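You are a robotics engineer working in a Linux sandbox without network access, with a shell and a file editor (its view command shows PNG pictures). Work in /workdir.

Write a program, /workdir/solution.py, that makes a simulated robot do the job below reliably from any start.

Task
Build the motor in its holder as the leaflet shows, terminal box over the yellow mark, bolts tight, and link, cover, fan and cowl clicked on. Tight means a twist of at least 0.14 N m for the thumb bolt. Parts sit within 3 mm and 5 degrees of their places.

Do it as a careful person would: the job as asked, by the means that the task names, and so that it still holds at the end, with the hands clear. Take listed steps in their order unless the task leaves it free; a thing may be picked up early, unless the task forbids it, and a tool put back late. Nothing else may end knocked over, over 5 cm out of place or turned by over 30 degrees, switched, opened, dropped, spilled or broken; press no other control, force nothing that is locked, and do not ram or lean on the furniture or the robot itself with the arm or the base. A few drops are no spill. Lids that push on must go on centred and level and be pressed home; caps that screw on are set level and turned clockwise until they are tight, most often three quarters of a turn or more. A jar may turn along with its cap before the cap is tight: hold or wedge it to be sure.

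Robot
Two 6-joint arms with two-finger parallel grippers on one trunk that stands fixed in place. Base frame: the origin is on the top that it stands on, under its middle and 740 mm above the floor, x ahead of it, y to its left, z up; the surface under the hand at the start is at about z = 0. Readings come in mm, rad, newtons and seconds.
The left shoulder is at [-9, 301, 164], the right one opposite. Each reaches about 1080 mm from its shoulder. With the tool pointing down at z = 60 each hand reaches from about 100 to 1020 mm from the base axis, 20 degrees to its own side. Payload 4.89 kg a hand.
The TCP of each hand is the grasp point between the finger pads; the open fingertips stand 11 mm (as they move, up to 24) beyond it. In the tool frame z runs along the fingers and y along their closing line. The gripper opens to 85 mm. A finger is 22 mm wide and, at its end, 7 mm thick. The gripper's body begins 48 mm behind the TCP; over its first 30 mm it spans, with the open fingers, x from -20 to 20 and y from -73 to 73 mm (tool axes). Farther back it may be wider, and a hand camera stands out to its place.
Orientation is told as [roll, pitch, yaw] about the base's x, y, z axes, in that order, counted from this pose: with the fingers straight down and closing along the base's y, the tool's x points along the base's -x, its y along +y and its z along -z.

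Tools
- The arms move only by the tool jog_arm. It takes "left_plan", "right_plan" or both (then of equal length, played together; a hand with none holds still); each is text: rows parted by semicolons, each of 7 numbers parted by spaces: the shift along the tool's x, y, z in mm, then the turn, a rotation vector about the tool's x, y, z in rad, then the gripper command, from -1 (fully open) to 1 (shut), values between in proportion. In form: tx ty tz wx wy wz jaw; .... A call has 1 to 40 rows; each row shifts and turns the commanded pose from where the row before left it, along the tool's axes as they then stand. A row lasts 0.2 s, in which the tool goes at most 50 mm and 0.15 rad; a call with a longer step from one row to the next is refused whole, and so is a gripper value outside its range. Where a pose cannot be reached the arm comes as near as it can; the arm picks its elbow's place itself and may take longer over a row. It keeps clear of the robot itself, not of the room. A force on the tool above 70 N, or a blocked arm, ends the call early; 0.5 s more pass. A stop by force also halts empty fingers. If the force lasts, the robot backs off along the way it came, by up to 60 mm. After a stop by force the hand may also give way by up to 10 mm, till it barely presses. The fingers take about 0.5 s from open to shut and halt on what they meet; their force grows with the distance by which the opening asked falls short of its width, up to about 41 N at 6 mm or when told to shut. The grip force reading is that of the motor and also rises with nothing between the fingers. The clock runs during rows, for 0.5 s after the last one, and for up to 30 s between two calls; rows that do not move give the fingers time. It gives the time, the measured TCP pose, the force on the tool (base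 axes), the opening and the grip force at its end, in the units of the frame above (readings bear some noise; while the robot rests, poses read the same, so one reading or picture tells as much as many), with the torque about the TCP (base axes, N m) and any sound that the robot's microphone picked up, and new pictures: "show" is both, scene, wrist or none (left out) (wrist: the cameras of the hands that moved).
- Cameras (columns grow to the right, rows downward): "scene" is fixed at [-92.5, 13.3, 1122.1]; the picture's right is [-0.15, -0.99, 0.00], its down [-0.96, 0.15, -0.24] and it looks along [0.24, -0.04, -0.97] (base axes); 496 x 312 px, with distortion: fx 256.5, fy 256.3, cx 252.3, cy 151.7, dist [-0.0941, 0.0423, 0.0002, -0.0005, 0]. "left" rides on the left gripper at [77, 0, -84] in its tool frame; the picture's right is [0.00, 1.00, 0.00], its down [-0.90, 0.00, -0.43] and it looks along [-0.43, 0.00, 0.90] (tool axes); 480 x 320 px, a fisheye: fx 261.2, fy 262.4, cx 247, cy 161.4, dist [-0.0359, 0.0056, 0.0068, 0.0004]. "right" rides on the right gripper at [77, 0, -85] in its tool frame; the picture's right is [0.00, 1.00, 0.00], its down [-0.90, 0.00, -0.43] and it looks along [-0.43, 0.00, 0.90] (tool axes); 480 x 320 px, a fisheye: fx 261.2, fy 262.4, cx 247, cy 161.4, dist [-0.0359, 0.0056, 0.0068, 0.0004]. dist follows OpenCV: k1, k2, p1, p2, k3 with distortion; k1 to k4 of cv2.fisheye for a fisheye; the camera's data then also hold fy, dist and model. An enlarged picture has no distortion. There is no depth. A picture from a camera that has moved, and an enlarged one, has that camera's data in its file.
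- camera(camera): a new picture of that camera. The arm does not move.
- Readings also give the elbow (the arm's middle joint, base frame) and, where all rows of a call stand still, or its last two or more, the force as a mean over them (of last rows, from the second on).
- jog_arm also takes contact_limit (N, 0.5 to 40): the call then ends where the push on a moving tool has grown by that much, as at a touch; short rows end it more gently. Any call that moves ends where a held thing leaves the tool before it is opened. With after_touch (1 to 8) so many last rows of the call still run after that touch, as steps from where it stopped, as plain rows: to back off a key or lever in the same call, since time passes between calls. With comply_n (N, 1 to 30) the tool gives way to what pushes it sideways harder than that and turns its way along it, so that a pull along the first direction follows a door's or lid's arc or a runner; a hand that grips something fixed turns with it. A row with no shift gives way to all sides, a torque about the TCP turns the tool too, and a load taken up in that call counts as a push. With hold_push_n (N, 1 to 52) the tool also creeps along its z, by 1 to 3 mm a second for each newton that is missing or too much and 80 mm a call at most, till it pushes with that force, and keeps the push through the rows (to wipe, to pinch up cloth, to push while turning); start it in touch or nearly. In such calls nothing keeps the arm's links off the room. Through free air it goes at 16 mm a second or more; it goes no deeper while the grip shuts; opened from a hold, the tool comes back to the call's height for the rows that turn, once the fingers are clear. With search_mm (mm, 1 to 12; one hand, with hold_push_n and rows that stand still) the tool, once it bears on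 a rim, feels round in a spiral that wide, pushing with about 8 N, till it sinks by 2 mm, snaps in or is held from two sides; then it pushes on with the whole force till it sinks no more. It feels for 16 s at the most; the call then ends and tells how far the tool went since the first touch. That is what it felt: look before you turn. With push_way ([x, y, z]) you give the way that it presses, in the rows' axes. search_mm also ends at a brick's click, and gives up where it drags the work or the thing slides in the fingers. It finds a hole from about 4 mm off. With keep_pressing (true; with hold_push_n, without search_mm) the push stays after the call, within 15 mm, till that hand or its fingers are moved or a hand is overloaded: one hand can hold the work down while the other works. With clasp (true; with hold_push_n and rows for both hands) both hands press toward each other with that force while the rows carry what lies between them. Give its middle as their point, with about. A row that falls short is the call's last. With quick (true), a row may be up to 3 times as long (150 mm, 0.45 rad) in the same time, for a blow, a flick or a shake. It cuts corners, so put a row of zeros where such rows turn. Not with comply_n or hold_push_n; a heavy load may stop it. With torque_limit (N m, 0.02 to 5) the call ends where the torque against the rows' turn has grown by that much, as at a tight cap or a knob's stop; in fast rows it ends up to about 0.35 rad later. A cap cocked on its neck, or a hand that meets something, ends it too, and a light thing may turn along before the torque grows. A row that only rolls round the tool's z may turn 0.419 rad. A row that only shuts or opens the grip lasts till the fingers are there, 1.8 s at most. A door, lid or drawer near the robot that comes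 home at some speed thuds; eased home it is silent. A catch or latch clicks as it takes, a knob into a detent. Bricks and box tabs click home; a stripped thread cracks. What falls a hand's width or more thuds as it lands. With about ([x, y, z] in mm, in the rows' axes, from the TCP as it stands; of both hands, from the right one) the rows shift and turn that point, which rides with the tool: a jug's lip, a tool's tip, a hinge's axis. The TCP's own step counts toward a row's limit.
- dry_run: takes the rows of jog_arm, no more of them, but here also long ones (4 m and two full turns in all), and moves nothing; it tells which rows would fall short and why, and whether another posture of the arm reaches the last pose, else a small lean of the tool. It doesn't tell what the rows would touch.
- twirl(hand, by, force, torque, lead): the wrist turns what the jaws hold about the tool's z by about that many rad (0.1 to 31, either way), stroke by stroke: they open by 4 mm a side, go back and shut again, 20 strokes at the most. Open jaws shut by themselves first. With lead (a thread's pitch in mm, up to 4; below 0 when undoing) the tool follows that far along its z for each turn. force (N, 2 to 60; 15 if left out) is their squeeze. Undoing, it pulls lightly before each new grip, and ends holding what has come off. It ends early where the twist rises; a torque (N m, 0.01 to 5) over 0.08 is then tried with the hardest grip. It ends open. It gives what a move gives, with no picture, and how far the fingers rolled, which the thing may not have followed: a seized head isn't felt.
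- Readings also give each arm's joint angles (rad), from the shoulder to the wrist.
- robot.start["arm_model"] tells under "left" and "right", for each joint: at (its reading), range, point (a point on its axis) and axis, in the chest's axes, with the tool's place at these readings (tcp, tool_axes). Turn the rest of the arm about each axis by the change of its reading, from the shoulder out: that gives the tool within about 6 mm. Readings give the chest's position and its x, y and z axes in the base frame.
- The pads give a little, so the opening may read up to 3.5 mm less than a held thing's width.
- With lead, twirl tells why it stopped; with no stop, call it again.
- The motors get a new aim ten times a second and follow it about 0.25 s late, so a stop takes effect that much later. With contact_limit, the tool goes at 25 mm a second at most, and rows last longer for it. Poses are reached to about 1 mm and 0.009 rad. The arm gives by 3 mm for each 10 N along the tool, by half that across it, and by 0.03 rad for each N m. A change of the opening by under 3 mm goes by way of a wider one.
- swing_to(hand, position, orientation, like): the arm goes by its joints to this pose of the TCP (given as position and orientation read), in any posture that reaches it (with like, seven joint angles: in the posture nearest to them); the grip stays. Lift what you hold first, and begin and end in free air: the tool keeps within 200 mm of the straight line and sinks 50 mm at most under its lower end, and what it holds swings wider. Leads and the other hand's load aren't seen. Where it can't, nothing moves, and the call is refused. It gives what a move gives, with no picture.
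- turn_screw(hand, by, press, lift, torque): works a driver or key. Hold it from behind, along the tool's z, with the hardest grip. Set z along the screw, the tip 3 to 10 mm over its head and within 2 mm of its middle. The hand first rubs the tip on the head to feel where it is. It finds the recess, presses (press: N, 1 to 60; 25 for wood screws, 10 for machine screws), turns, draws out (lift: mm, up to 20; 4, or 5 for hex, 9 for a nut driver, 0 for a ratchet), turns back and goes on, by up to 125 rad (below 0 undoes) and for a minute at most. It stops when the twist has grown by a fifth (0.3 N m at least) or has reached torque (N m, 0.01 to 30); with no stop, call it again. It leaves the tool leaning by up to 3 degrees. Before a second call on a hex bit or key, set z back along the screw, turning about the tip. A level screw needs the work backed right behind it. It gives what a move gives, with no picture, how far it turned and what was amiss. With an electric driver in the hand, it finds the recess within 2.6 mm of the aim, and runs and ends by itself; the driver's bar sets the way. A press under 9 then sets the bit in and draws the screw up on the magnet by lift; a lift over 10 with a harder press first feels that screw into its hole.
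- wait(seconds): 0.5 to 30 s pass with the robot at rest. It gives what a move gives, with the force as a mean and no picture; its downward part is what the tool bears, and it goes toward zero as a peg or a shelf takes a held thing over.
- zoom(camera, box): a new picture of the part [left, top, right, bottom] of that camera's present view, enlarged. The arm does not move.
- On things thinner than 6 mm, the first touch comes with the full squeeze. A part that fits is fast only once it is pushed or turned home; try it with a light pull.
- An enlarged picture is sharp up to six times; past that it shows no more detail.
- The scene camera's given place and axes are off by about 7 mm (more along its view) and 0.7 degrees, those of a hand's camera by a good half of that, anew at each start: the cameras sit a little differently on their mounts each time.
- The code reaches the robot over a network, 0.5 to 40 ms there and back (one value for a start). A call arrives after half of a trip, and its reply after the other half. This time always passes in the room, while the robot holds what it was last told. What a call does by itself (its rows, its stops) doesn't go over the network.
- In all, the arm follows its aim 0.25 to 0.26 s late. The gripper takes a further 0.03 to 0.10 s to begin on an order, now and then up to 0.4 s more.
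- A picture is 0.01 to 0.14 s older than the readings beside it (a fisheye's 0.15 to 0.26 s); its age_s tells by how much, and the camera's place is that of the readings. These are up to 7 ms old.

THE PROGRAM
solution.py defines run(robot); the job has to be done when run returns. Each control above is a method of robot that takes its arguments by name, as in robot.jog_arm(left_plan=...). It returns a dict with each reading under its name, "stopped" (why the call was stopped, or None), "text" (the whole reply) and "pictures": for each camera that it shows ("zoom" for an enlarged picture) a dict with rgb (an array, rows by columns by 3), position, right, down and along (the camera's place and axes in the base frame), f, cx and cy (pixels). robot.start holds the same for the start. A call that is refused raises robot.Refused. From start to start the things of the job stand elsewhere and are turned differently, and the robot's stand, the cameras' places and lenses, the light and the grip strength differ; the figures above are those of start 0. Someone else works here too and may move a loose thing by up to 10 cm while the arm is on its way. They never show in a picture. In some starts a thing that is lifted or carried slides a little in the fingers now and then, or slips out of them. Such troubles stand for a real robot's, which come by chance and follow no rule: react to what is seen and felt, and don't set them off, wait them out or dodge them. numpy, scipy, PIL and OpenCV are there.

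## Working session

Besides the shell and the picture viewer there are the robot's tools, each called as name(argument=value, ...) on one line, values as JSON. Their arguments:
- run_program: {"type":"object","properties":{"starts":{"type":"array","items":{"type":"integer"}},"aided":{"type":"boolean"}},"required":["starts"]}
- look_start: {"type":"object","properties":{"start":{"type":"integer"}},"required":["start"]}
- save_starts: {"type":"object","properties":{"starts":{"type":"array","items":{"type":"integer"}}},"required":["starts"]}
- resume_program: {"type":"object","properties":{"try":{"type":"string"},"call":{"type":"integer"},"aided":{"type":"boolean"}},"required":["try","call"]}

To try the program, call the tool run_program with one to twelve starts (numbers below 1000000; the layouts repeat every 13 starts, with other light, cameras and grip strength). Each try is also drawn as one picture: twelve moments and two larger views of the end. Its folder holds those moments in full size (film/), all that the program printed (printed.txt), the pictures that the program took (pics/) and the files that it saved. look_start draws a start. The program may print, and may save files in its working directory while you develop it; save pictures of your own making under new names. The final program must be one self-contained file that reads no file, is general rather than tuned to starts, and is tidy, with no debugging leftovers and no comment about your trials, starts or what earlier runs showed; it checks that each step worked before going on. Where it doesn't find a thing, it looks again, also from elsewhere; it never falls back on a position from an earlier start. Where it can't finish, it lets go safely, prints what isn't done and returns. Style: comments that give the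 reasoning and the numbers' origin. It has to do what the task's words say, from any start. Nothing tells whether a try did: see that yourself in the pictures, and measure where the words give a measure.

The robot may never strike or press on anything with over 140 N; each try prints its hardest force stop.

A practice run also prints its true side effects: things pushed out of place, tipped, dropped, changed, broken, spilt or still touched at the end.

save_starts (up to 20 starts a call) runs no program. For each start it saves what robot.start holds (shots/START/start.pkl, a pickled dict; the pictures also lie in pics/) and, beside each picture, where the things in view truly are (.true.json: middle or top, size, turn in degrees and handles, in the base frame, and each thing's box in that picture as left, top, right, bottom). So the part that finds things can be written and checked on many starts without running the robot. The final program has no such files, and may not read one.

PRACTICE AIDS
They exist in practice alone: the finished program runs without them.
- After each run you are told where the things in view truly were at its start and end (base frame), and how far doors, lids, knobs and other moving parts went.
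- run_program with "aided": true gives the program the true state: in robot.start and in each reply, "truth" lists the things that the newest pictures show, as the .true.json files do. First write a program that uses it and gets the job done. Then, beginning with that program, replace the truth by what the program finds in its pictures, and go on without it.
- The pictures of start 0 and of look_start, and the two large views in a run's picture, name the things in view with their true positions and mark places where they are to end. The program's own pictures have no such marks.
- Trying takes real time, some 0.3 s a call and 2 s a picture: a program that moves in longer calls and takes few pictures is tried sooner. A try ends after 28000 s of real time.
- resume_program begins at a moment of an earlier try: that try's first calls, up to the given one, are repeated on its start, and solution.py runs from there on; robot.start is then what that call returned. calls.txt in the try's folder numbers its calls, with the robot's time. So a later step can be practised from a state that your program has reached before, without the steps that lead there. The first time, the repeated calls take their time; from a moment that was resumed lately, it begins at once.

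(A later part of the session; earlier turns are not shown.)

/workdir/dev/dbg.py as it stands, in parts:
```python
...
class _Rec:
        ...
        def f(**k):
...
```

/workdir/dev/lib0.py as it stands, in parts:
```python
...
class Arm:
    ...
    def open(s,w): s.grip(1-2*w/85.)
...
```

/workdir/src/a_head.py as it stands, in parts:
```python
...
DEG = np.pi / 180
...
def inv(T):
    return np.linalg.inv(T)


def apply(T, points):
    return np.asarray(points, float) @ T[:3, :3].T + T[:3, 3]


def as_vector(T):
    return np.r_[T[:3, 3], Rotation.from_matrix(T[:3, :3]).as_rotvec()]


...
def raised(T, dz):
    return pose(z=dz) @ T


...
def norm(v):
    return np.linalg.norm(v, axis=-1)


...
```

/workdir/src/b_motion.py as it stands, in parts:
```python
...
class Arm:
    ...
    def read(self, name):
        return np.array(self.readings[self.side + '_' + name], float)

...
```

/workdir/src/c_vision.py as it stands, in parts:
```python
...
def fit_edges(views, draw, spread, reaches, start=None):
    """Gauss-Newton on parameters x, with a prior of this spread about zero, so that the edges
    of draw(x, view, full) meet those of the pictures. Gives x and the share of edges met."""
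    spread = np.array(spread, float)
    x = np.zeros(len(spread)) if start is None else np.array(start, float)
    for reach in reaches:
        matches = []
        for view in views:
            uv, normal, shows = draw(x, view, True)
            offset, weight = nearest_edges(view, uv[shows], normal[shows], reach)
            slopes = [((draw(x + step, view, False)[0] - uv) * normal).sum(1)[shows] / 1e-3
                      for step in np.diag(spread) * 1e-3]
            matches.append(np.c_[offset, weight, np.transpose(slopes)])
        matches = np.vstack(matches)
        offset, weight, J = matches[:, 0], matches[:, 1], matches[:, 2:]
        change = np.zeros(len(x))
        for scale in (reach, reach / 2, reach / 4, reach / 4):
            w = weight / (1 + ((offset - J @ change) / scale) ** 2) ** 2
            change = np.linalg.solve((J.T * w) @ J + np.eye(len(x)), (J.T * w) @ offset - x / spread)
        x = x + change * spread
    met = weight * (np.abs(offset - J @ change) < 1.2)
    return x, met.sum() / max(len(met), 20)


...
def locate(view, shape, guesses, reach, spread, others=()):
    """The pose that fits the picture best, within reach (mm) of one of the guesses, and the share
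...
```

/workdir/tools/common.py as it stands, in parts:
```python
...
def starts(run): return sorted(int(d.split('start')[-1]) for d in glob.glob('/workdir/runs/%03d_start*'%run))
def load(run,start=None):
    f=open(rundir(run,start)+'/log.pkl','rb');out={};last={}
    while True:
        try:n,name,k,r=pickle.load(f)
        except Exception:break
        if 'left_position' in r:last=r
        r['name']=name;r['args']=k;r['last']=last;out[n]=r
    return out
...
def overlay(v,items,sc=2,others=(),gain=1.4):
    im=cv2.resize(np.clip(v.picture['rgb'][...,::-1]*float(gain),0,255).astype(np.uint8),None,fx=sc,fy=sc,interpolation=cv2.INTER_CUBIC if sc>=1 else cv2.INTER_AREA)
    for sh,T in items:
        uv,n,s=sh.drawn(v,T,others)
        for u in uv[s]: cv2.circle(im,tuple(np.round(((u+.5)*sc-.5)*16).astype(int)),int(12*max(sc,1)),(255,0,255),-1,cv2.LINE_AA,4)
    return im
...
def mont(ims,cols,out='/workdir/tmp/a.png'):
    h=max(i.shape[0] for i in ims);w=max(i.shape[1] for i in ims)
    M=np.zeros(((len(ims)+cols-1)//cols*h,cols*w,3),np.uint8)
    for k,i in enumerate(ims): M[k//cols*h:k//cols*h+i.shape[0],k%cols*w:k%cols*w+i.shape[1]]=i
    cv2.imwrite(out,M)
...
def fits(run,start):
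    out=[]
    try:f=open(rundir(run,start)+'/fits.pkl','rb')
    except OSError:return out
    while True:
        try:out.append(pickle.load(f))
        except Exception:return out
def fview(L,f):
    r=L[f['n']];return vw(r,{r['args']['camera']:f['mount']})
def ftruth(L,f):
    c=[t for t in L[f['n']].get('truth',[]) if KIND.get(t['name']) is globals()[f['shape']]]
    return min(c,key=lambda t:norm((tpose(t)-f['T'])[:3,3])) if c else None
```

```bash
cd /workdir && grep -v -E '^   #' runs/023_start2/out.txt | cut -c1-190 | sed -n '10,30p'; echo; grep -v -E '^   #' runs/023_start6/out.txt | cut -c1-190 | sed -n '34,62p'
```

```text
  CAL left [-4.15  3.69  0.32  0.32 -0.22 -0.16] [197.94 -30.08] -90.23215587625988
  CHOOSE drive shield left 0  lean 0 cost 0 14 cpu 0.1
  FIT sight_loose DRIVE_SHIELD share 0.86 at [  5.09 110.46   0.  ] d [-6.16 -2.04  0.  ] rot [-0.    0.   93.27] cpu 0.5
  FIT sight_held DRIVE_SHIELD share 0.73 at [  5.04 109.38  -0.07] d [-0.01 -1.05 -0.07] rot [-0.29  0.18  0.27] cpu 0.1
drive shield: stopped in row 8 (left hand): the held thing left the tool; the commanded pose is now the measured one
  CHOOSE drive shield left 330  lean 0 cost 29 14 cpu 0.2
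  FIT sight_loose DRIVE_SHIELD share 0.38 at [-31.01  91.83   0.  ] d [ 0.24 -1.92  0.  ] rot [-0.    0.   85.79] cpu 0.6
  FIT sight_loose DRIVE_SHIELD share 0.38 at [-31.01  91.83   0.  ] d [ 0.24 -1.92  0.  ] rot [-0.   -0.   15.79] cpu 0.6
  FIT sight_loose DRIVE_SHIELD share 0.37 at [-30.9   92.3    0.74] d [0.11 0.47 0.74] rot [ 0.26 -0.14 -0.09] cpu 0.1
drive shield: it is not where it was seen
  CHOOSE drive shield right 180  lean 0 cost 31 14 cpu 0.2
  FIT sight_loose DRIVE_SHIELD share 0.23 at [198.21 -38.85  34.  ] d [ 0.27 -8.76 -0.  ] rot [-0.   -0.   90.29] cpu 0.6
  FIT sight_loose DRIVE_SHIELD share 0.18 at [197.19 -17.01   0.  ] d [-0.75 13.07  0.  ] rot [ 0.   -0.   14.77] cpu 0.4
  FIT sight_loose DRIVE_SHIELD share 0.24 at [197.51 -43.65  40.25] d [-0.7  -4.81  6.25] rot [-5.45  2.83 -0.26] cpu 0.1
drive shield: it is not where it was seen
  CHOOSE drive shield left 330  lean 0 cost 29 14 cpu 0.2
  FIT sight_loose DRIVE_SHIELD share 0.38 at [-31.1   91.99   0.  ] d [ 0.15 -1.76  0.  ] rot [-0.    0.   85.82] cpu 0.6
  FIT sight_loose DRIVE_SHIELD share 0.38 at [-31.1   91.99   0.  ] d [ 0.15 -1.76  0.  ] rot [-0.    0.   15.83] cpu 0.6
  FIT sight_loose DRIVE_SHIELD share 0.37 at [-31.04  92.34   0.57] d [0.06 0.35 0.57] rot [ 0.2  -0.03 -0.07] cpu 0.1
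drive shield: it is not where it was seen
  CHOOSE drive shield right 210  lean 0 cost 31 14 cpu 0.2

  FIT sight_held LINK share 0.62 at [120.56 202.69   2.43] d [ 2.71 -0.84  2.43] rot [-0.14 -4.42  0.22] cpu 0.0
  FIT sight_slid LINK share 0.68 at [159.1   20.12  91.66] d [-0.    0.08 -1.48] rot [0. 0. 0.] cpu 0.1
  FIT sight_slid LINK share 0.66 at [159.04  20.51  91.65] d [-0.06  0.47 -1.48] rot [ 1.55  0.21 -0.74] cpu 0.1
  FIT sight_fitted LINK share 0.75 at [157.47  20.68  66.81] d [ 0.45  0.38 -0.19] rot [-0.05 -3.21  0.4 ] cpu 0.1
link: fitted
  CHOOSE cover right 180 RELOCATE lean 12 cost 55 0 cpu 0.3
  FIT sight_loose COVER share 0.82 at [ 86.02 291.42  -0.  ] d [ 2.27 -3.58 -0.  ] rot [-0.   -0.   89.22] cpu 0.3
  FIT sight_held COVER share 0.76 at [ 84.05 290.53   0.44] d [-0.65 -0.7   0.44] rot [-0.68 -0.46 -0.35] cpu 0.0
  CHOOSE cover right 270  lean 0 cost 0 23 cpu 0.1
  FIT sight_loose COVER share 0.81 at [218.43 184.71  -0.  ] d [-0.11  0.57 -0.  ] rot [ 0.    0.   90.21] cpu 0.4
  FIT sight_loose COVER share 0.81 at [218.43 184.71  -0.  ] d [-0.11  0.57 -0.  ] rot [ 0.   0.  45.1] cpu 0.4
  FIT sight_loose COVER share 0.50 at [228.2  180.19  14.95] d [-2.6  -3.96  0.  ] rot [  0.    -0.   -45.42] cpu 0.6
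  FIT sight_loose COVER share 0.92 at [209.78 175.99  12.  ] d [-8.77  4.09  0.  ] rot [ -0.     0.   -44.86] cpu 0.6
  FIT sight_loose COVER share 0.91 at [209.57 175.79  11.81] d [-0.21 -0.19 -0.19] rot [-0.38  0.47  0.05] cpu 0.1
  CHOOSE cover left 90  lean 45 cost 0 46 cpu 0.2
  FIT sight_loose COVER share 0.94 at [226.75 193.14  12.  ] d [-0.31 -0.21  0.  ] rot [ 0.   -0.    0.04] cpu 0.6
  FIT sight_loose COVER share 0.99 at [219.06 185.31  -0.  ] d [ 0.64  0.64 -0.  ] rot [-0.  -0.  45.6] cpu 0.3
  FIT sight_loose COVER share 0.23 at [240.36 202.21  14.95] d [ 9.7  17.54  0.  ] rot [ 0.    0.   40.76] cpu 0.6
  FIT sight_loose COVER share 0.94 at [226.75 193.14  12.  ] d [ 8.33 20.72  0.  ] rot [ -0.    -0.   135.19] cpu 0.6
  FIT sight_loose COVER share 0.99 at [218.58 184.99  -0.25] d [-0.48 -0.32 -0.25] rot [ 0.12  0.17 -0.49] cpu 0.1
  CHOOSE cover left 270  lean 0 cost 2 23 cpu 0.1
  FIT sight_loose COVER share 0.85 at [218.7  185.07  -0.  ] d [-0.35 -0.24 -0.  ] rot [-0.    0.   89.51] cpu 0.3
  FIT sight_loose COVER share 0.85 at [218.7  185.07  -0.  ] d [-0.35 -0.24 -0.  ] rot [-0.    0.   45.12] cpu 0.3
  FIT sight_loose COVER share 0.41 at [231.11 177.17  14.95] d [-0.2  -8.14 -0.  ] rot [  0.     0.   -44.68] cpu 0.5
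  FIT sight_loose COVER share 0.89 at [227.35 193.73  12.  ] d [ 8.29 20.67 -0.  ] rot [  0.     0.   135.04] cpu 0.5
  FIT sight_loose COVER share 0.97 at [227.14 193.53  11.59] d [-0.21 -0.2  -0.41] rot [-0.44  0.42  0.09] cpu 0.1
  CHOOSE cover left 270  lean 45 cost 0 46 cpu 0.1
  FIT sight_loose COVER share 0.81 at [210.52 176.24  12.  ] d [ 0.48 -0.15 -0.  ] rot [ 0.   -0.   -0.39] cpu 0.5
  FIT sight_loose COVER share 0.82 at [219.09 184.75   0.  ] d [ 0.4  -0.31  0.  ] rot [-0.    0.   44.92] cpu 0.3
```

```bash
cd /workdir && grep -n -B14 -A8 'the held thing left the tool; the commanded' runs/023_start2/out.txt | cut -c1-260 | head -50; cat tools/show.py
```

```text
45-  CAL left [-4.15  3.69  0.32  0.32 -0.22 -0.16] [197.94 -30.08] -90.23215587625988
46-   #36 dry_run every row is in reach
47-   #37 dry_run every row is in reach
48-  CHOOSE drive shield left 0  lean 0 cost 0 14 cpu 0.1
49-   #38 81s jog_a l [11.9, 112.1, 71.1] [0.0, -0.004, -1.576] F [-0.2, 0.1, -0.4] T [0.01, -0.01, 0.03] w 68.3 0.1  
50-   #39 zoom {'camera': 'left', 'box': [152, 67, 354, 268]}
51-  FIT sight_loose DRIVE_SHIELD share 0.86 at [  5.09 110.46   0.  ] d [-6.16 -2.04  0.  ] rot [-0.    0.   93.27] cpu 0.5
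52-   #40 82s jog_a l [4.2, 111.4, 47.3] [0.002, -0.001, -1.517] F [0.3, 0.0, 0.1] T [0.02, -0.04, 0.02] w 68.3 0.1  
53-   #41 84s jog_a l [4.9, 110.3, 48.2] [0.002, -0.001, -1.518] F [-0.5, 0.0, 0.2] T [0.03, 0.01, 0.04] w 68.3 0.0  
54-   #42 86s jog_a l [5.1, 109.8, 24.6] [0.002, -0.001, -1.518] F [0.1, 0.3, 0.6] T [0.0, 0.03, -0.03] w 68.3 0.0 {'contact_limit': 6} 
55-   #43 87s jog_a l [5.1, 109.1, 24.5] [0.002, -0.001, -1.518] F [0.02, 0.13, 0.85] T [0.0, -0.03, 0.01] w 55.9 36.3  
56-   #44 zoom {'camera': 'left', 'box': [141, 88, 372, 320]}
57-  FIT sight_held DRIVE_SHIELD share 0.73 at [  5.04 109.38  -0.07] d [-0.01 -1.05 -0.07] rot [-0.29  0.18  0.27] cpu 0.1
58-   #45 89s jog_a l [5.0, 110.2, 63.8] [0.002, -0.001, -1.518] F [0.2, 0.3, -0.6] T [-0.01, -0.01, -0.02] w 55.9 36.2  
59:   #46 90s jog_a l [169.2, 98.2, 101.5] [-0.011, -0.003, -1.564] F [-0.6, -0.7, 0.7] T [-0.01, -0.01, -0.02] w 0.0 28.9  stopped in row 8 (left hand): the held thing left the tool; the commanded pose is now the measured one
60-   #47 92s jog_a l [168.9, 99.0, 101.6] [-0.009, -0.002, -1.564] F [0.07, -0.04, 0.26] T [0.0, 0.01, -0.02] w 66.3 0.1  
61-   #48 93s jog_a l [168.9, 99.0, 132.4] [-0.009, -0.002, -1.564] F [-0.2, 0.0, 0.1] T [-0.02, 0.02, 0.03] w 66.3 0.1  
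62-   #49 94s jog_a l [168.9, 98.9, 132.4] [-0.009, -0.002, -1.564] F [0.0, 0.23, -0.04] T [-0.02, 0.0, -0.01] w 85.3 0.1  
63:drive shield: stopped in row 8 (left hand): the held thing left the tool; the commanded pose is now the measured one
64-   #50 96s jog_a l [230.0, 130.4, 420.3] [0.002, 0.003, -1.571] F [-0.4, 0.2, 0.1] T [0.04, 0.02, -0.01] w 85.3 0.1  
65-   #51 zoom {'camera': 'left', 'box': [80, 24, 263, 207]}
66-   #52 zoom {'camera': 'left', 'box': [195, 21, 383, 209]}
67-   #53 102s jog_a l [229.0, -210.4, 417.8] [0.002, 0.003, -1.571] F [-0.4, -0.7, 0.6] T [0.01, 0.0, -0.02] w 85.3 0.0  
68-   #54 zoom {'camera': 'left', 'box': [79, 23, 263, 208]}
69-   #55 zoom {'camera': 'left', 'box': [195, 20, 384, 209]}
70-   #56 108s jog_a l [190.1, 129.2, 420.3] [0.002, 0.003, -1.571] F [0.4, -0.3, -0.9] T [-0.04, -0.01, 0.01] w 85.3 0.0  
71-   #57 111s jog_a l [-106.7, 244.8, 620.8] [0.0, 0.005, -1.743] F [-0.3, 0.3, 0.3] T [-0.02, 0.01, 0.03] w 85.3 0.1  
# show.py run shape why(or -) max cols scale [mode: fit|true|none] [start]
exec(open('/workdir/tools/common.py').read())
run=int(sys.argv[1]);ims=[];mode=sys.argv[7] if len(sys.argv)>7 else 'fit'
for s in (map(int,sys.argv[8:]) if sys.argv[8:] else starts(run)):
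    L=load(run,s)
    for f in fits(run,s):
        if f['shape'] in sys.argv[2].split(',') and (sys.argv[3]=='-' or any(w in f['why'] for w in sys.argv[3].split(','))):
            v=fview(L,f);t=ftruth(L,f)
            it=[] if mode=='none' else [(globals()[f['shape']],tpose(t) if mode=='true' and t else f['T'])]
            ims.append(label(overlay(v,it,float(sys.argv[6]),[(globals()[a],P) for a,P in f['others']],gain=1.5),'%d #%d %s %.2f'%(s,f['n'],f['why'][6:],f['share'])))
m=int(sys.argv[4])
if len(ims)>m: ims=[ims[i] for i in np.linspace(0,len(ims)-1,m).round().astype(int)]
mont(ims,int(sys.argv[5]))
```

```bash
cd /workdir && export OMP_NUM_THREADS=1 OPENBLAS_NUM_THREADS=1 && timeout 300 python tools/show.py 23 DRIVE_SHIELD sight_loose 3 3 1 fit 2
```

```text
(no output)
```

View /workdir/tmp/a.png

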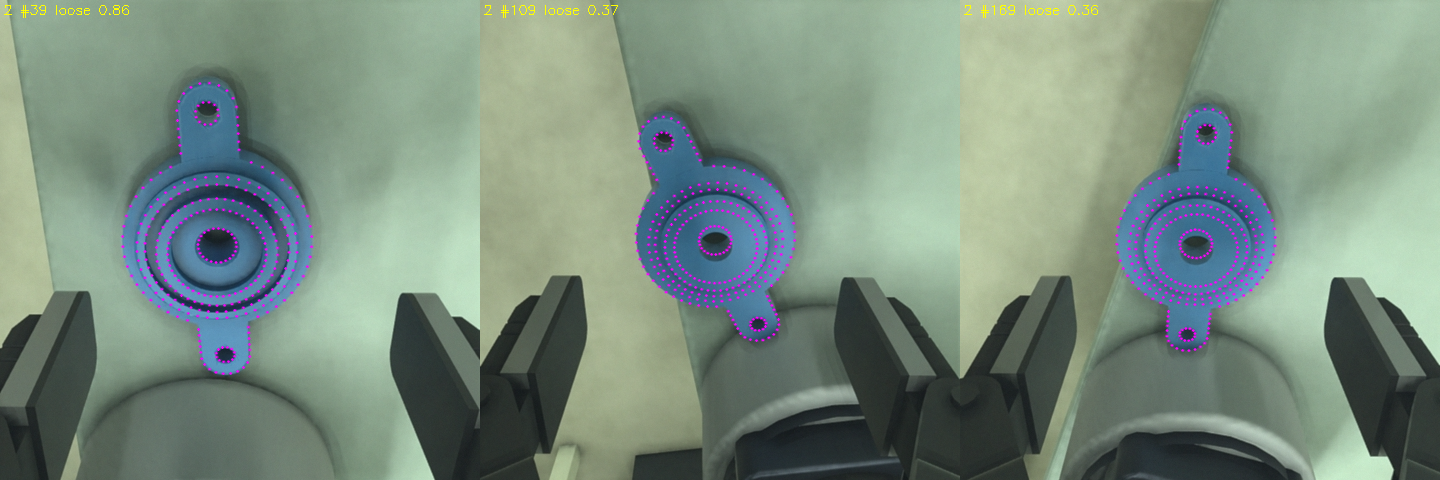

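```bash
cd /workdir && cat tools/slides.py; cat tools/mock.py; python - <<'E'
import pickle
s=pickle.load(open('shots/0/start.pkl','rb'))
import pprint
for j in s['arm_model']['left'].items(): print(j)
E
export OMP_NUM_THREADS=1 OPENBLAS_NUM_THREADS=1; python - <<'E'
exec(open('/workdir/tools/common.py').read())
L=load(23,2)
for n in (44,51,58):
    print(n,[t for t in L[n].get('truth',[]) if t['name']=='drive shield'])
print([ (f['why'],f['part']) for f in fits(22,1)][8:20])
E
```

```text
exec(open('/workdir/tools/common.py').read())
run=int(sys.argv[1])
for s in starts(run):
    L=load(run,s);ref=None;o=[]
    for f in fits(run,s):
        if f['why']=='sight_standing':ref=None
        if f['why']=='sight_held':
            t=ftruth(L,f);v=fview(L,f)
            if not t:continue
            h=apply(inv(v.tool),t['centre']);e=inv(v.tool)@f['T']
            if ref is None:ref=h,e
            else:o.append('%s %s tilt %d seen %s'%(f['part'],(h-ref[0]).round(1),t['tilt'],(e-ref[1])[:3,3].round(1)))
    print(s,'; '.join(o))
exec(open('/workdir/tools/common.py').read())
HOLD={s:max(out['holder'],key=lambda c:c[0])[1] for s,out,th,_ in pickle.load(open('/workdir/tmp/det.pkl','rb'))}
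TH={s:th for s,out,th,_ in pickle.load(open('/workdir/tmp/det.pkl','rb'))}
HOLD[1]=pose(198.25,20.1,0,-1.569);TH[1]=truth0(1)+[dict(name='fan cowl',centre=[183,-325,12],foot_top_z=[0,25],yaw=0)]
class Fake:
    Refused=ValueError
    def __init__(s,l):
        s.start=pickle.load(open(f'/workdir/shots/{l}/start.pkl','rb'));s.rows=0
        s.T={a:Arm(s,a,s.start).measured() for a in('left','right')};s.w={'left':85,'right':85};s.part=None
    def rep(s):
        r=dict(stopped=None,text='',heard='snap')
        for a,T in s.T.items():
            r[a+'_position']=T[:3,3];r[a+'_orientation']=Rotation.from_matrix((T@DOWN)[:3,:3]).as_euler('xyz');r[a+'_grip_width']=s.w[a]
        return r
    def jog_arm(s,**k):
        a='left' if 'left_plan' in k else 'right'
        for row in k[a+'_plan'].split(';'):
            v=np.array(row.split(),float);assert norm(v[:3])<=50 and (norm(v[3:6])<=.15 or norm(v[3:5])<1e-4 and abs(v[5])<.419),v
            s.T[a]=s.T[a]@nudge(v[:6]);s.w[a]=max((1-v[6])*42.5,s.part.width if s.part else 0);s.rows+=1
            assert abs(Arm(s,a,s.start).posture(s.T[a])['twist'])<172*DEG
        return s.rep()
    def twirl(s,**k):return dict(s.rep(),stopped='the twist at the wrist rose to the torque asked for',**{'fingers rolled':0.1})
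    def dry_run(s,**k):
        assert len(list(k.values())[0].split(';'))<=40
        return dict(text='ok')
class MJ(Job):
    def survey(s):
        th=list(TH[s.l]);s.holder=s.W@HOLD[s.l]
        for p in s.parts:
            t=[t for t in th if KIND.get(t['name']) is p.shape][0];th=[u for u in th if u['name']!=t['name'] or norm(np.subtract(u['centre'],t['centre']))>5];p.place=s.W@tpose(t)
            if not p.shape.period:p.place=pose(*p.place[:3,3])
        s.block=s.W@tpose([t for t in th if t['name']=='drilled block'][0])
        if norm(apply(inv(s.block),s.parts[9].place[:3,3])[:1])<30:s.block=s.block@pose(yaw=np.pi/2)
        for arm in s.arms:
            s.take(arm)
            for n in (0,1):s.travel(s.station(arm,n))
            hand,around=hand_balls(85),s.around(arm)
            stands = [[s.holder @ pose(yaw=yaw * DEG) @ pose(x, 0, z) @ DOWN for x, z in ((0, 130), (40, 160))] for yaw in range(0, 360, 30)]
            stands = sorted((pair for pair in stands if all(arm.clearance(T, hand, around) > 15 for T in pair)),key=lambda pair: arm.coordinates(pair[0])[3])[:10];s.log.append(str(len(stands)))
            for i in range(4):s.travel(stands[round(i * (len(stands) - 1) / 3)][i % 2])
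    def sight_loose(s,p):return p.place
    def sight_slid(s,p,h):return h
    def sight_held(s,p,h):return h
    def sight_fitted(s,p,seat):p.place=seat;return True
    def choose(s,part):
        w=Job.choose(s,part);g=w.grip;s.robot.part=w
        s.log.append('%s%s%s%s:%.0f/%.0f'%(part.name.split()[-1][:3],s.arm.side[0].upper(),'' if w.final else '*','^%.0f'%(tilt_of(g@DOWN)/DEG) if tilt_of(g@DOWN)>.01 else '',s.awkwardness(s.arm,part,part.place@g,w.width),s.awkwardness(s.arm,part,raised(w.target,part.drop+5)@g,w.width)));return w
if __name__=='__main__':
  for l in map(int,sys.argv[1:]) if sys.argv[1:] else range(13):
    t=time.process_time();R=Fake(l);J=MJ(R);J.l=l;J.log=[];J.W=np.eye(4)
    import io,contextlib
    o=io.StringIO()
    try:
        with contextlib.redirect_stdout(o):J.build()
    except Trouble as e: J.log.append('TROUBLE '+str(e))
    print(l,'rows',R.rows,'cpu %.0f'%(time.process_time()-t),' '.join(J.log),[x for x in o.getvalue().split('\n') if x and 'fitted' not in x and 'tight' not in x])
('at', [0.5243, 0.15708, 0.0, 1.53065, 1.68791, 1.57062, 0.52447])
('range', [[-2.96706, 2.96706], [-1.65806, 1.95477], [0.0, 0.0], [0.03491, 2.86234], [-1.15192, 4.76475], [-2.96706, 2.96706], [-3.05433, 3.05433]])
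('point', [[60.0, 420.0, 0.0], [-9.1, 300.5, 0.0], [-9.1, 300.5, 0.0], [114.0, 380.7, 419.8], [451.1, 185.8, 374.1], [387.5, 75.8, 374.1], [474.1, 25.7, 274.1]])
('axis', [[0.0, 0.0, -1.0], [0.5006, 0.8657, 0.0], [0.0, 0.0, 0.0], [0.5006, 0.8657, 0.0], [-0.5006, -0.8657, 0.0], [0.8657, -0.5006, 0.0003], [-0.0002, 0.0003, 1.0]])
('slides', [False, False, False, False, False, False, False])
('tcp', [474.1, 25.7, 132.1])
('tool_axes', [[-1.0, -0.0001, -0.0002], [-0.0001, 1.0, -0.0003], [0.0002, -0.0003, -1.0]])
44 [{'name': 'drive shield', 'centre': [5.0, 110.0, 9.0], 'size': [96.0, 56.0, 18.0], 'yaw': -87.0, 'tilt': 0, 'foot_top_z': [0.0, 18.0]}]
51 [{'name': 'drive shield', 'centre': [-31.0, 93.0, 9.0], 'size': [96.0, 56.0, 18.0], 'yaw': -74.0, 'tilt': 180, 'foot_top_z': [0.0, 18.0]}]
58 [{'name': 'drive shield', 'centre': [-31.0, 93.0, 9.0], 'size': [96.0, 56.0, 18.0], 'yaw': -74.0, 'tilt': 180, 'foot_top_z': [0.0, 18.0]}]
[('sight_standing', 'drive shield'), ('sight_held', 'drive shield'), ('sight_held', 'drive shield'), ('sight_fitted', 'drive shield'), ('sight_standing', 'first bearing'), ('sight_held', 'first bearing'), ('sight_held', 'first bearing'), ('sight_fitted', 'first bearing'), ('sight_standing', 'stator'), ('sight_held', 'stator'), ('sight_held', 'stator'), ('sight_fitted', 'stator')]
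```

```bash
cd /workdir && export OMP_NUM_THREADS=1 OPENBLAS_NUM_THREADS=1; cat > tools/slides.py <<'E'
exec(open('/workdir/tools/common.py').read())
def pairs(run):
  for s in starts(run):
    L=load(run,s);first=None
    for f in fits(run,s):
        if f['why'] in('sight_standing','sight_loose'):first=None;done=False
        if f['why'] in('sight_held','sight_slid'):
            if first is None:first=f
            elif f['n']!=first['n'] and not done:
                done=True;yield s,L,first,f
def M(v,f,g,reach,shift,lift,tilt=0,turn=0):
    sh=globals()[f['shape']]
    return locate(v,sh,g,reach,[shift,shift,lift,tilt,tilt,turn if sh.period else 0],[(globals()[a],P) for a,P in f['others']])
if __name__=='__main__':
  rows=[]
  for run in map(int,sys.argv[1:]):
    for s,L,a,b in pairs(run):
        va,vb=fview(L,a),fview(L,b);ta,tb=ftruth(L,a),ftruth(L,b)
        tm=apply(inv(vb.tool),tb['centre'])-apply(inv(va.tool),ta['centre']) if ta and tb else np.zeros(3)*np.nan
        T,s0=M(va,a,a['guesses'][:1],3,2,0,0,.03);seen=inv(va.tool)@T
        g=[raised(vb.tool@seen,-dz) for dz in (0,3,6,9)]
        T1,s1=M(vb,b,g,1,0,4);T2,s2=M(vb,b,g,6,2,2,.1,.03)
        d=lambda T:'(%.1f %.1f %.1f|%.0f)'%(*(inv(vb.tool)@T-seen)[:3,3],norm(as_vector(inv(vb.tool@seen)@T)[3:])/DEG)
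        rows.append('%-6s %d/%-3d true (%.0f %.0f %.0f|%s) s0 %.2f (%.1f %.1f) down %.2f %.1f free %.2f %s'%(a['shape'][:6],run,s,*tm,tb and tb['tilt'],s0,*(inv(va.tool)@(T-a['guesses'][0]))[:2,3],s1,(inv(vb.tool)@T1-seen)[2,3],s2,d(T2))+(' <<<' if s2>s1+.1 or abs((inv(vb.tool)@T1-seen)[2,3])>.7 or norm(tm)>1.5 else ''))
  print(len(rows));print('\n'.join(r for r in sorted(rows) if '<<<' in r or r[:4] in('LINK','COVE')))
E
timeout 550 python tools/slides.py 22 23
```

```text
66
BEARIN 22/1   true (-0 0 -0|1) s0 0.66 (-0.7 0.0) down 0.63 0.1 free 0.86 (0.8 -0.1 -0.9|1) <<<
BEARIN 22/1   true (1 0 -1|2) s0 0.67 (-0.3 -0.1) down 0.65 0.0 free 0.89 (0.7 0.3 -0.8|2) <<<
BEARIN 22/11  true (0 0 -0|2) s0 0.73 (-0.4 0.2) down 0.74 -0.0 free 0.88 (0.5 -0.2 -0.7|2) <<<
BEARIN 22/3   true (-1 -0 -0|2) s0 0.78 (-0.4 0.1) down 0.74 0.0 free 0.91 (0.1 -0.2 -0.1|2) <<<
BEARIN 22/9   true (-0 0 0|1) s0 0.78 (-0.8 0.3) down 0.77 -0.0 free 0.91 (0.4 -0.2 -0.5|1) <<<
BEARIN 22/9   true (-0 1 -1|2) s0 0.80 (-0.4 0.3) down 0.75 0.0 free 0.95 (0.3 -0.3 -0.4|2) <<<
BOLT   22/1   true (0 -0 1|0) s0 0.54 (0.1 0.1) down 0.46 1.7 free 0.49 (0.4 -0.1 2.8|1) <<<
BOLT   22/11  true (0 0 -0|0) s0 0.48 (0.7 0.0) down 0.51 0.0 free 0.63 (0.2 0.1 1.5|1) <<<
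BOLT   22/9   true (-0 -0 -1|0) s0 0.45 (0.1 0.1) down 0.45 0.1 free 0.61 (2.5 -0.5 0.8|2) <<<
BOLT   22/9   true (0 1 -1|1) s0 0.54 (-0.5 0.1) down 0.52 0.2 free 0.68 (3.6 0.3 0.1|3) <<<
BOLT   23/7   true (0 -1 -0|1) s0 0.61 (-0.4 0.4) down 0.63 0.2 free 0.81 (1.3 0.8 1.2|2) <<<
BOLT   23/7   true (1 -1 -1|1) s0 0.60 (0.3 0.4) down 0.66 0.0 free 0.76 (-0.8 0.0 1.5|0) <<<
COVER  22/1   true (1 -0 1|0) s0 0.73 (-0.6 -0.1) down 0.75 -0.2 free 0.82 (-0.4 0.0 -0.3|3)
COVER  22/11  true (-0 -0 0|0) s0 0.77 (0.1 -0.0) down 0.67 -0.2 free 0.77 (-0.3 -0.0 0.0|2) <<<
COVER  22/9   true (-0 -0 1|0) s0 0.64 (1.1 0.2) down 0.76 -0.0 free 0.92 (-0.3 -0.1 -0.4|2) <<<
COVER  23/0   true (0 -0 0|0) s0 0.35 (0.7 -0.6) down 0.41 0.0 free 0.84 (-1.1 0.3 -0.0|2) <<<
COVER  23/7   true (0 0 0|0) s0 0.82 (0.1 0.2) down 0.71 -0.1 free 0.73 (-0.6 -0.9 0.9|0)
LINK   22/1   true (-0 0 -1|0) s0 0.79 (-0.3 0.0) down 0.80 -0.2 free 0.87 (0.3 -0.2 -0.4|1)
LINK   22/11  true (-0 -1 -0|0) s0 0.81 (-0.2 -0.0) down 0.83 -0.2 free 0.83 (-0.1 -0.0 0.1|0)
LINK   22/9   true (-0 -0 -1|0) s0 0.52 (0.1 0.4) down 0.48 0.0 free 0.58 (-2.3 -0.6 3.1|2) <<<
LINK   23/0   true (0 0 -0|0) s0 0.73 (-0.1 -0.3) down 0.89 -0.2 free 0.90 (0.0 0.0 -0.1|0)
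LINK   23/6   true (0 -0 1|1) s0 0.51 (-0.4 0.5) down 0.52 1.4 free 0.66 (1.8 -0.8 0.4|4) <<<
LINK   23/7   true (-0 0 -1|0) s0 0.75 (0.1 0.3) down 0.83 -0.3 free 0.90 (-0.3 -0.2 0.9|2)
ROTOR  22/11  true (-1 -0 0|0) s0 0.54 (-0.3 0.1) down 0.64 0.0 free 0.74 (1.5 -0.9 1.2|1) <<<
ROTOR  23/0   true (1 1 0|1) s0 0.66 (2.4 0.3) down 0.50 0.0 free 0.79 (-6.8 -1.3 4.0|2) <<<
```

```bash
cd /workdir && export OMP_NUM_THREADS=1 OPENBLAS_NUM_THREADS=1; cat > tmp/v.py <<'E'
__name__='x'
exec(open('/workdir/tools/slides.py').read())
ims=[]
for s,L,a,b in pairs(23):
    if (s,a['shape']) in [(0,'ROTOR'),(0,'COVER'),(6,'LINK')]:
        va,vb=fview(L,a),fview(L,b);sh=globals()[a['shape']]
        g=a['guesses'][0]
        if a['shape']=='ROTOR' and g[2,3]>10: continue
        ims.append((overlay(va,[(sh,g)],1,gain=1.6),overlay(vb,[(sh,vb.tool@inv(va.tool)@g)],1,gain=1.6)))
mont([i[0] for i in ims]+[i[1] for i in ims],3)
E
timeout 300 python tmp/v.py
```

```text
(no output)
```

View /workdir/tmp/a.png

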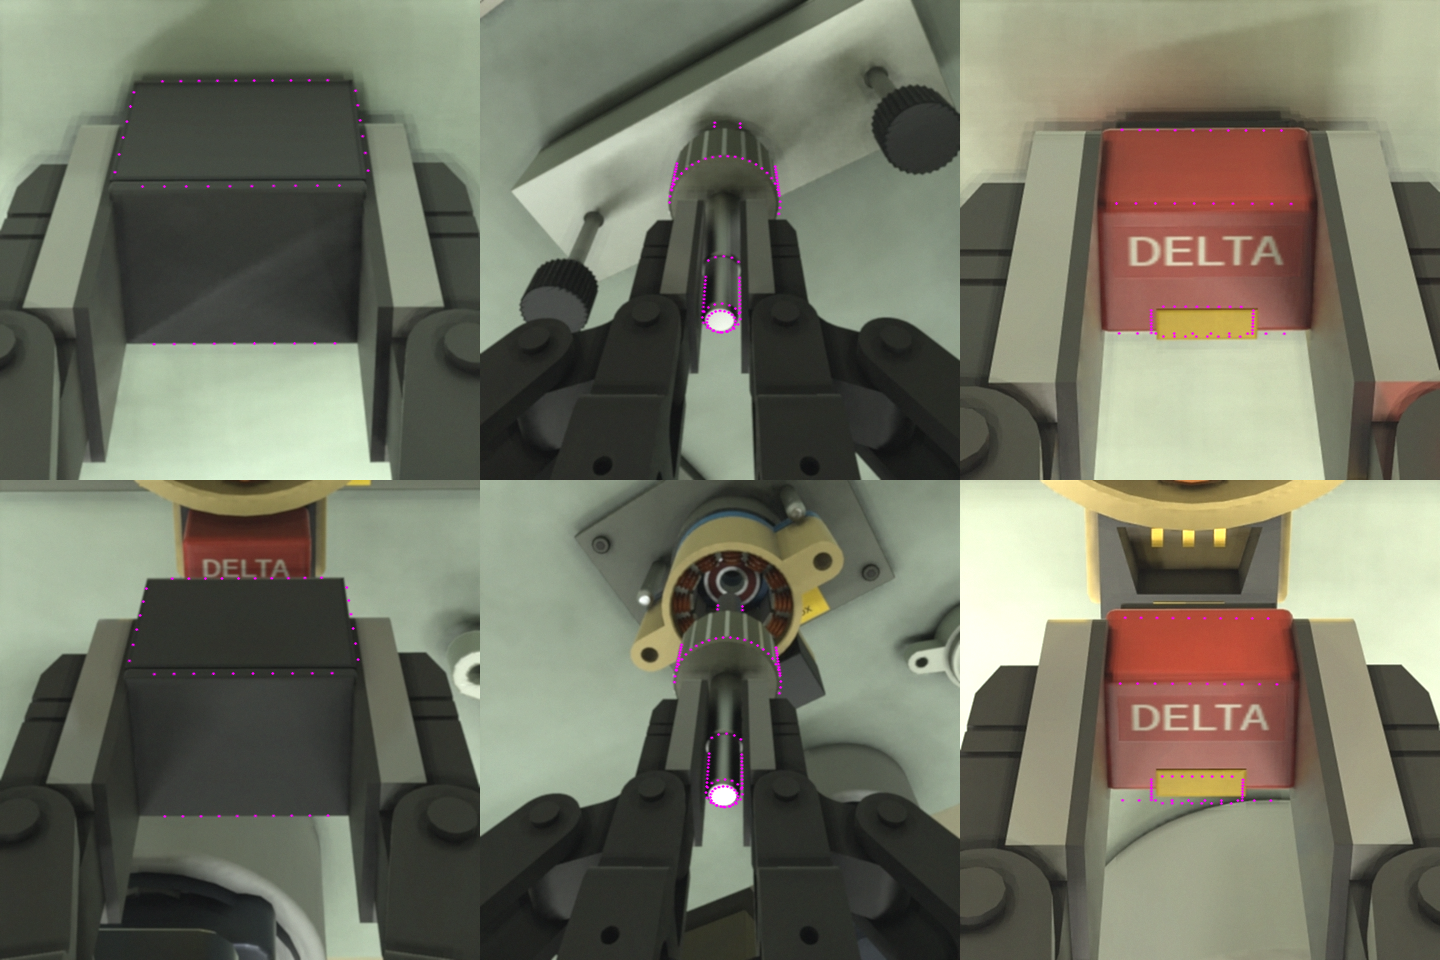

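```bash
cd /workdir && export OMP_NUM_THREADS=1 OPENBLAS_NUM_THREADS=1; python - <<'E'
import re
p='/workdir/src/c_vision.py';s=open(p).read()
s=s.replace("""        change = np.zeros(len(x))
        for scale in (reach, reach / 2, reach / 4, reach / 4):
            w = weight / (1 + ((offset - J @ change) / scale) ** 2) ** 2
""","""        change = np.zeros(len(x))
        for scale in (reach, reach / 2, reach / 4, reach / 4):
            # The samples of an edge err together, so all of them count as four measurements.
            w = 4 / max(len(weight), 20) * weight / (1 + ((offset - J @ change) / scale) ** 2) ** 2
""")
open(p,'w').write(s)
p='/workdir/tools/slides.py';s=open(p).read()
s=s.replace("M(va,a,a['guesses'][:1],3,2,0,0,.03)","M(va,a,a['guesses'][:1],1,1,0.5,0.03,.03)").replace("T2,s2=M(vb,b,g,6,2,2,.1,.03)","T2,s2=M(vb,b,[T1],5,2,0.5,.08,.03)")
s=s.replace("(%.1f %.1f) down","(%.1f %.1f %.1f) down").replace("[:2,3],s1","[:3,3],s1")
open(p,'w').write(s)
E
timeout 550 python tools/slides.py 22 23
```

```text
66
BEARIN 22/1   true (1 0 -1|2) s0 0.73 (-0.3 -0.1 -0.1) down 0.72 0.0 free 0.89 (0.0 0.1 -0.0|1) <<<
BEARIN 22/9   true (-0 1 -1|2) s0 0.83 (-0.3 0.2 -0.1) down 0.80 0.0 free 0.91 (-0.0 -0.2 -0.0|1) <<<
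BOLT   22/1   true (0 -0 1|0) s0 0.50 (0.2 -0.1 0.0) down 0.51 1.8 free 0.52 (0.3 0.1 1.8|0) <<<
BOLT   22/11  true (-0 0 -1|0) s0 0.51 (0.4 0.1 0.1) down 0.46 0.1 free 0.59 (0.8 0.5 0.2|1) <<<
BOLT   22/9   true (-0 -0 -1|0) s0 0.46 (0.3 0.1 0.0) down 0.42 0.1 free 0.63 (1.6 -0.5 0.0|1) <<<
COVER  22/1   true (1 -0 1|0) s0 0.88 (-0.7 -0.0 -0.2) down 0.86 -0.1 free 0.86 (-0.2 0.0 -0.1|1)
COVER  22/11  true (-0 -0 0|0) s0 0.89 (-0.0 -0.0 -0.0) down 0.78 -0.0 free 0.77 (-0.2 -0.0 -0.0|0)
COVER  22/9   true (-0 -0 1|0) s0 0.86 (1.1 0.1 0.2) down 0.77 0.0 free 0.87 (0.2 -0.0 -0.0|1)
COVER  23/0   true (0 -0 0|0) s0 0.64 (-0.1 -0.8 -0.1) down 0.80 -0.1 free 0.86 (-0.2 0.6 -0.0|1)
COVER  23/7   true (0 0 0|0) s0 0.85 (0.1 0.1 0.1) down 0.78 -0.0 free 0.77 (-0.2 0.0 -0.0|0)
COWL   22/1   true (-1 -0 -0|0) s0 0.72 (-0.6 -0.2 -0.2) down 0.62 -0.2 free 0.72 (0.1 0.1 -0.2|0) <<<
LINK   22/1   true (-0 0 -1|0) s0 0.80 (-0.2 -0.0 -0.0) down 0.81 -0.1 free 0.78 (0.1 -0.0 -0.1|0)
LINK   22/11  true (-0 -1 -0|0) s0 0.81 (-0.1 -0.0 0.0) down 0.85 -0.1 free 0.85 (-0.0 0.0 -0.1|0)
LINK   22/9   true (-0 -0 -1|0) s0 0.50 (0.0 0.2 0.0) down 0.49 0.2 free 0.53 (0.5 -0.0 0.2|2)
LINK   23/0   true (0 0 -0|0) s0 0.80 (-0.1 -0.3 0.0) down 0.88 -0.1 free 0.88 (0.1 -0.0 -0.1|0)
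LINK   23/6   true (0 -0 1|1) s0 0.50 (-0.3 0.5 -0.1) down 0.53 1.5 free 0.55 (0.4 -0.1 1.4|2) <<<
LINK   23/7   true (-0 0 -1|0) s0 0.82 (0.1 0.2 0.1) down 0.87 -0.2 free 0.89 (0.1 -0.0 -0.2|0)
```

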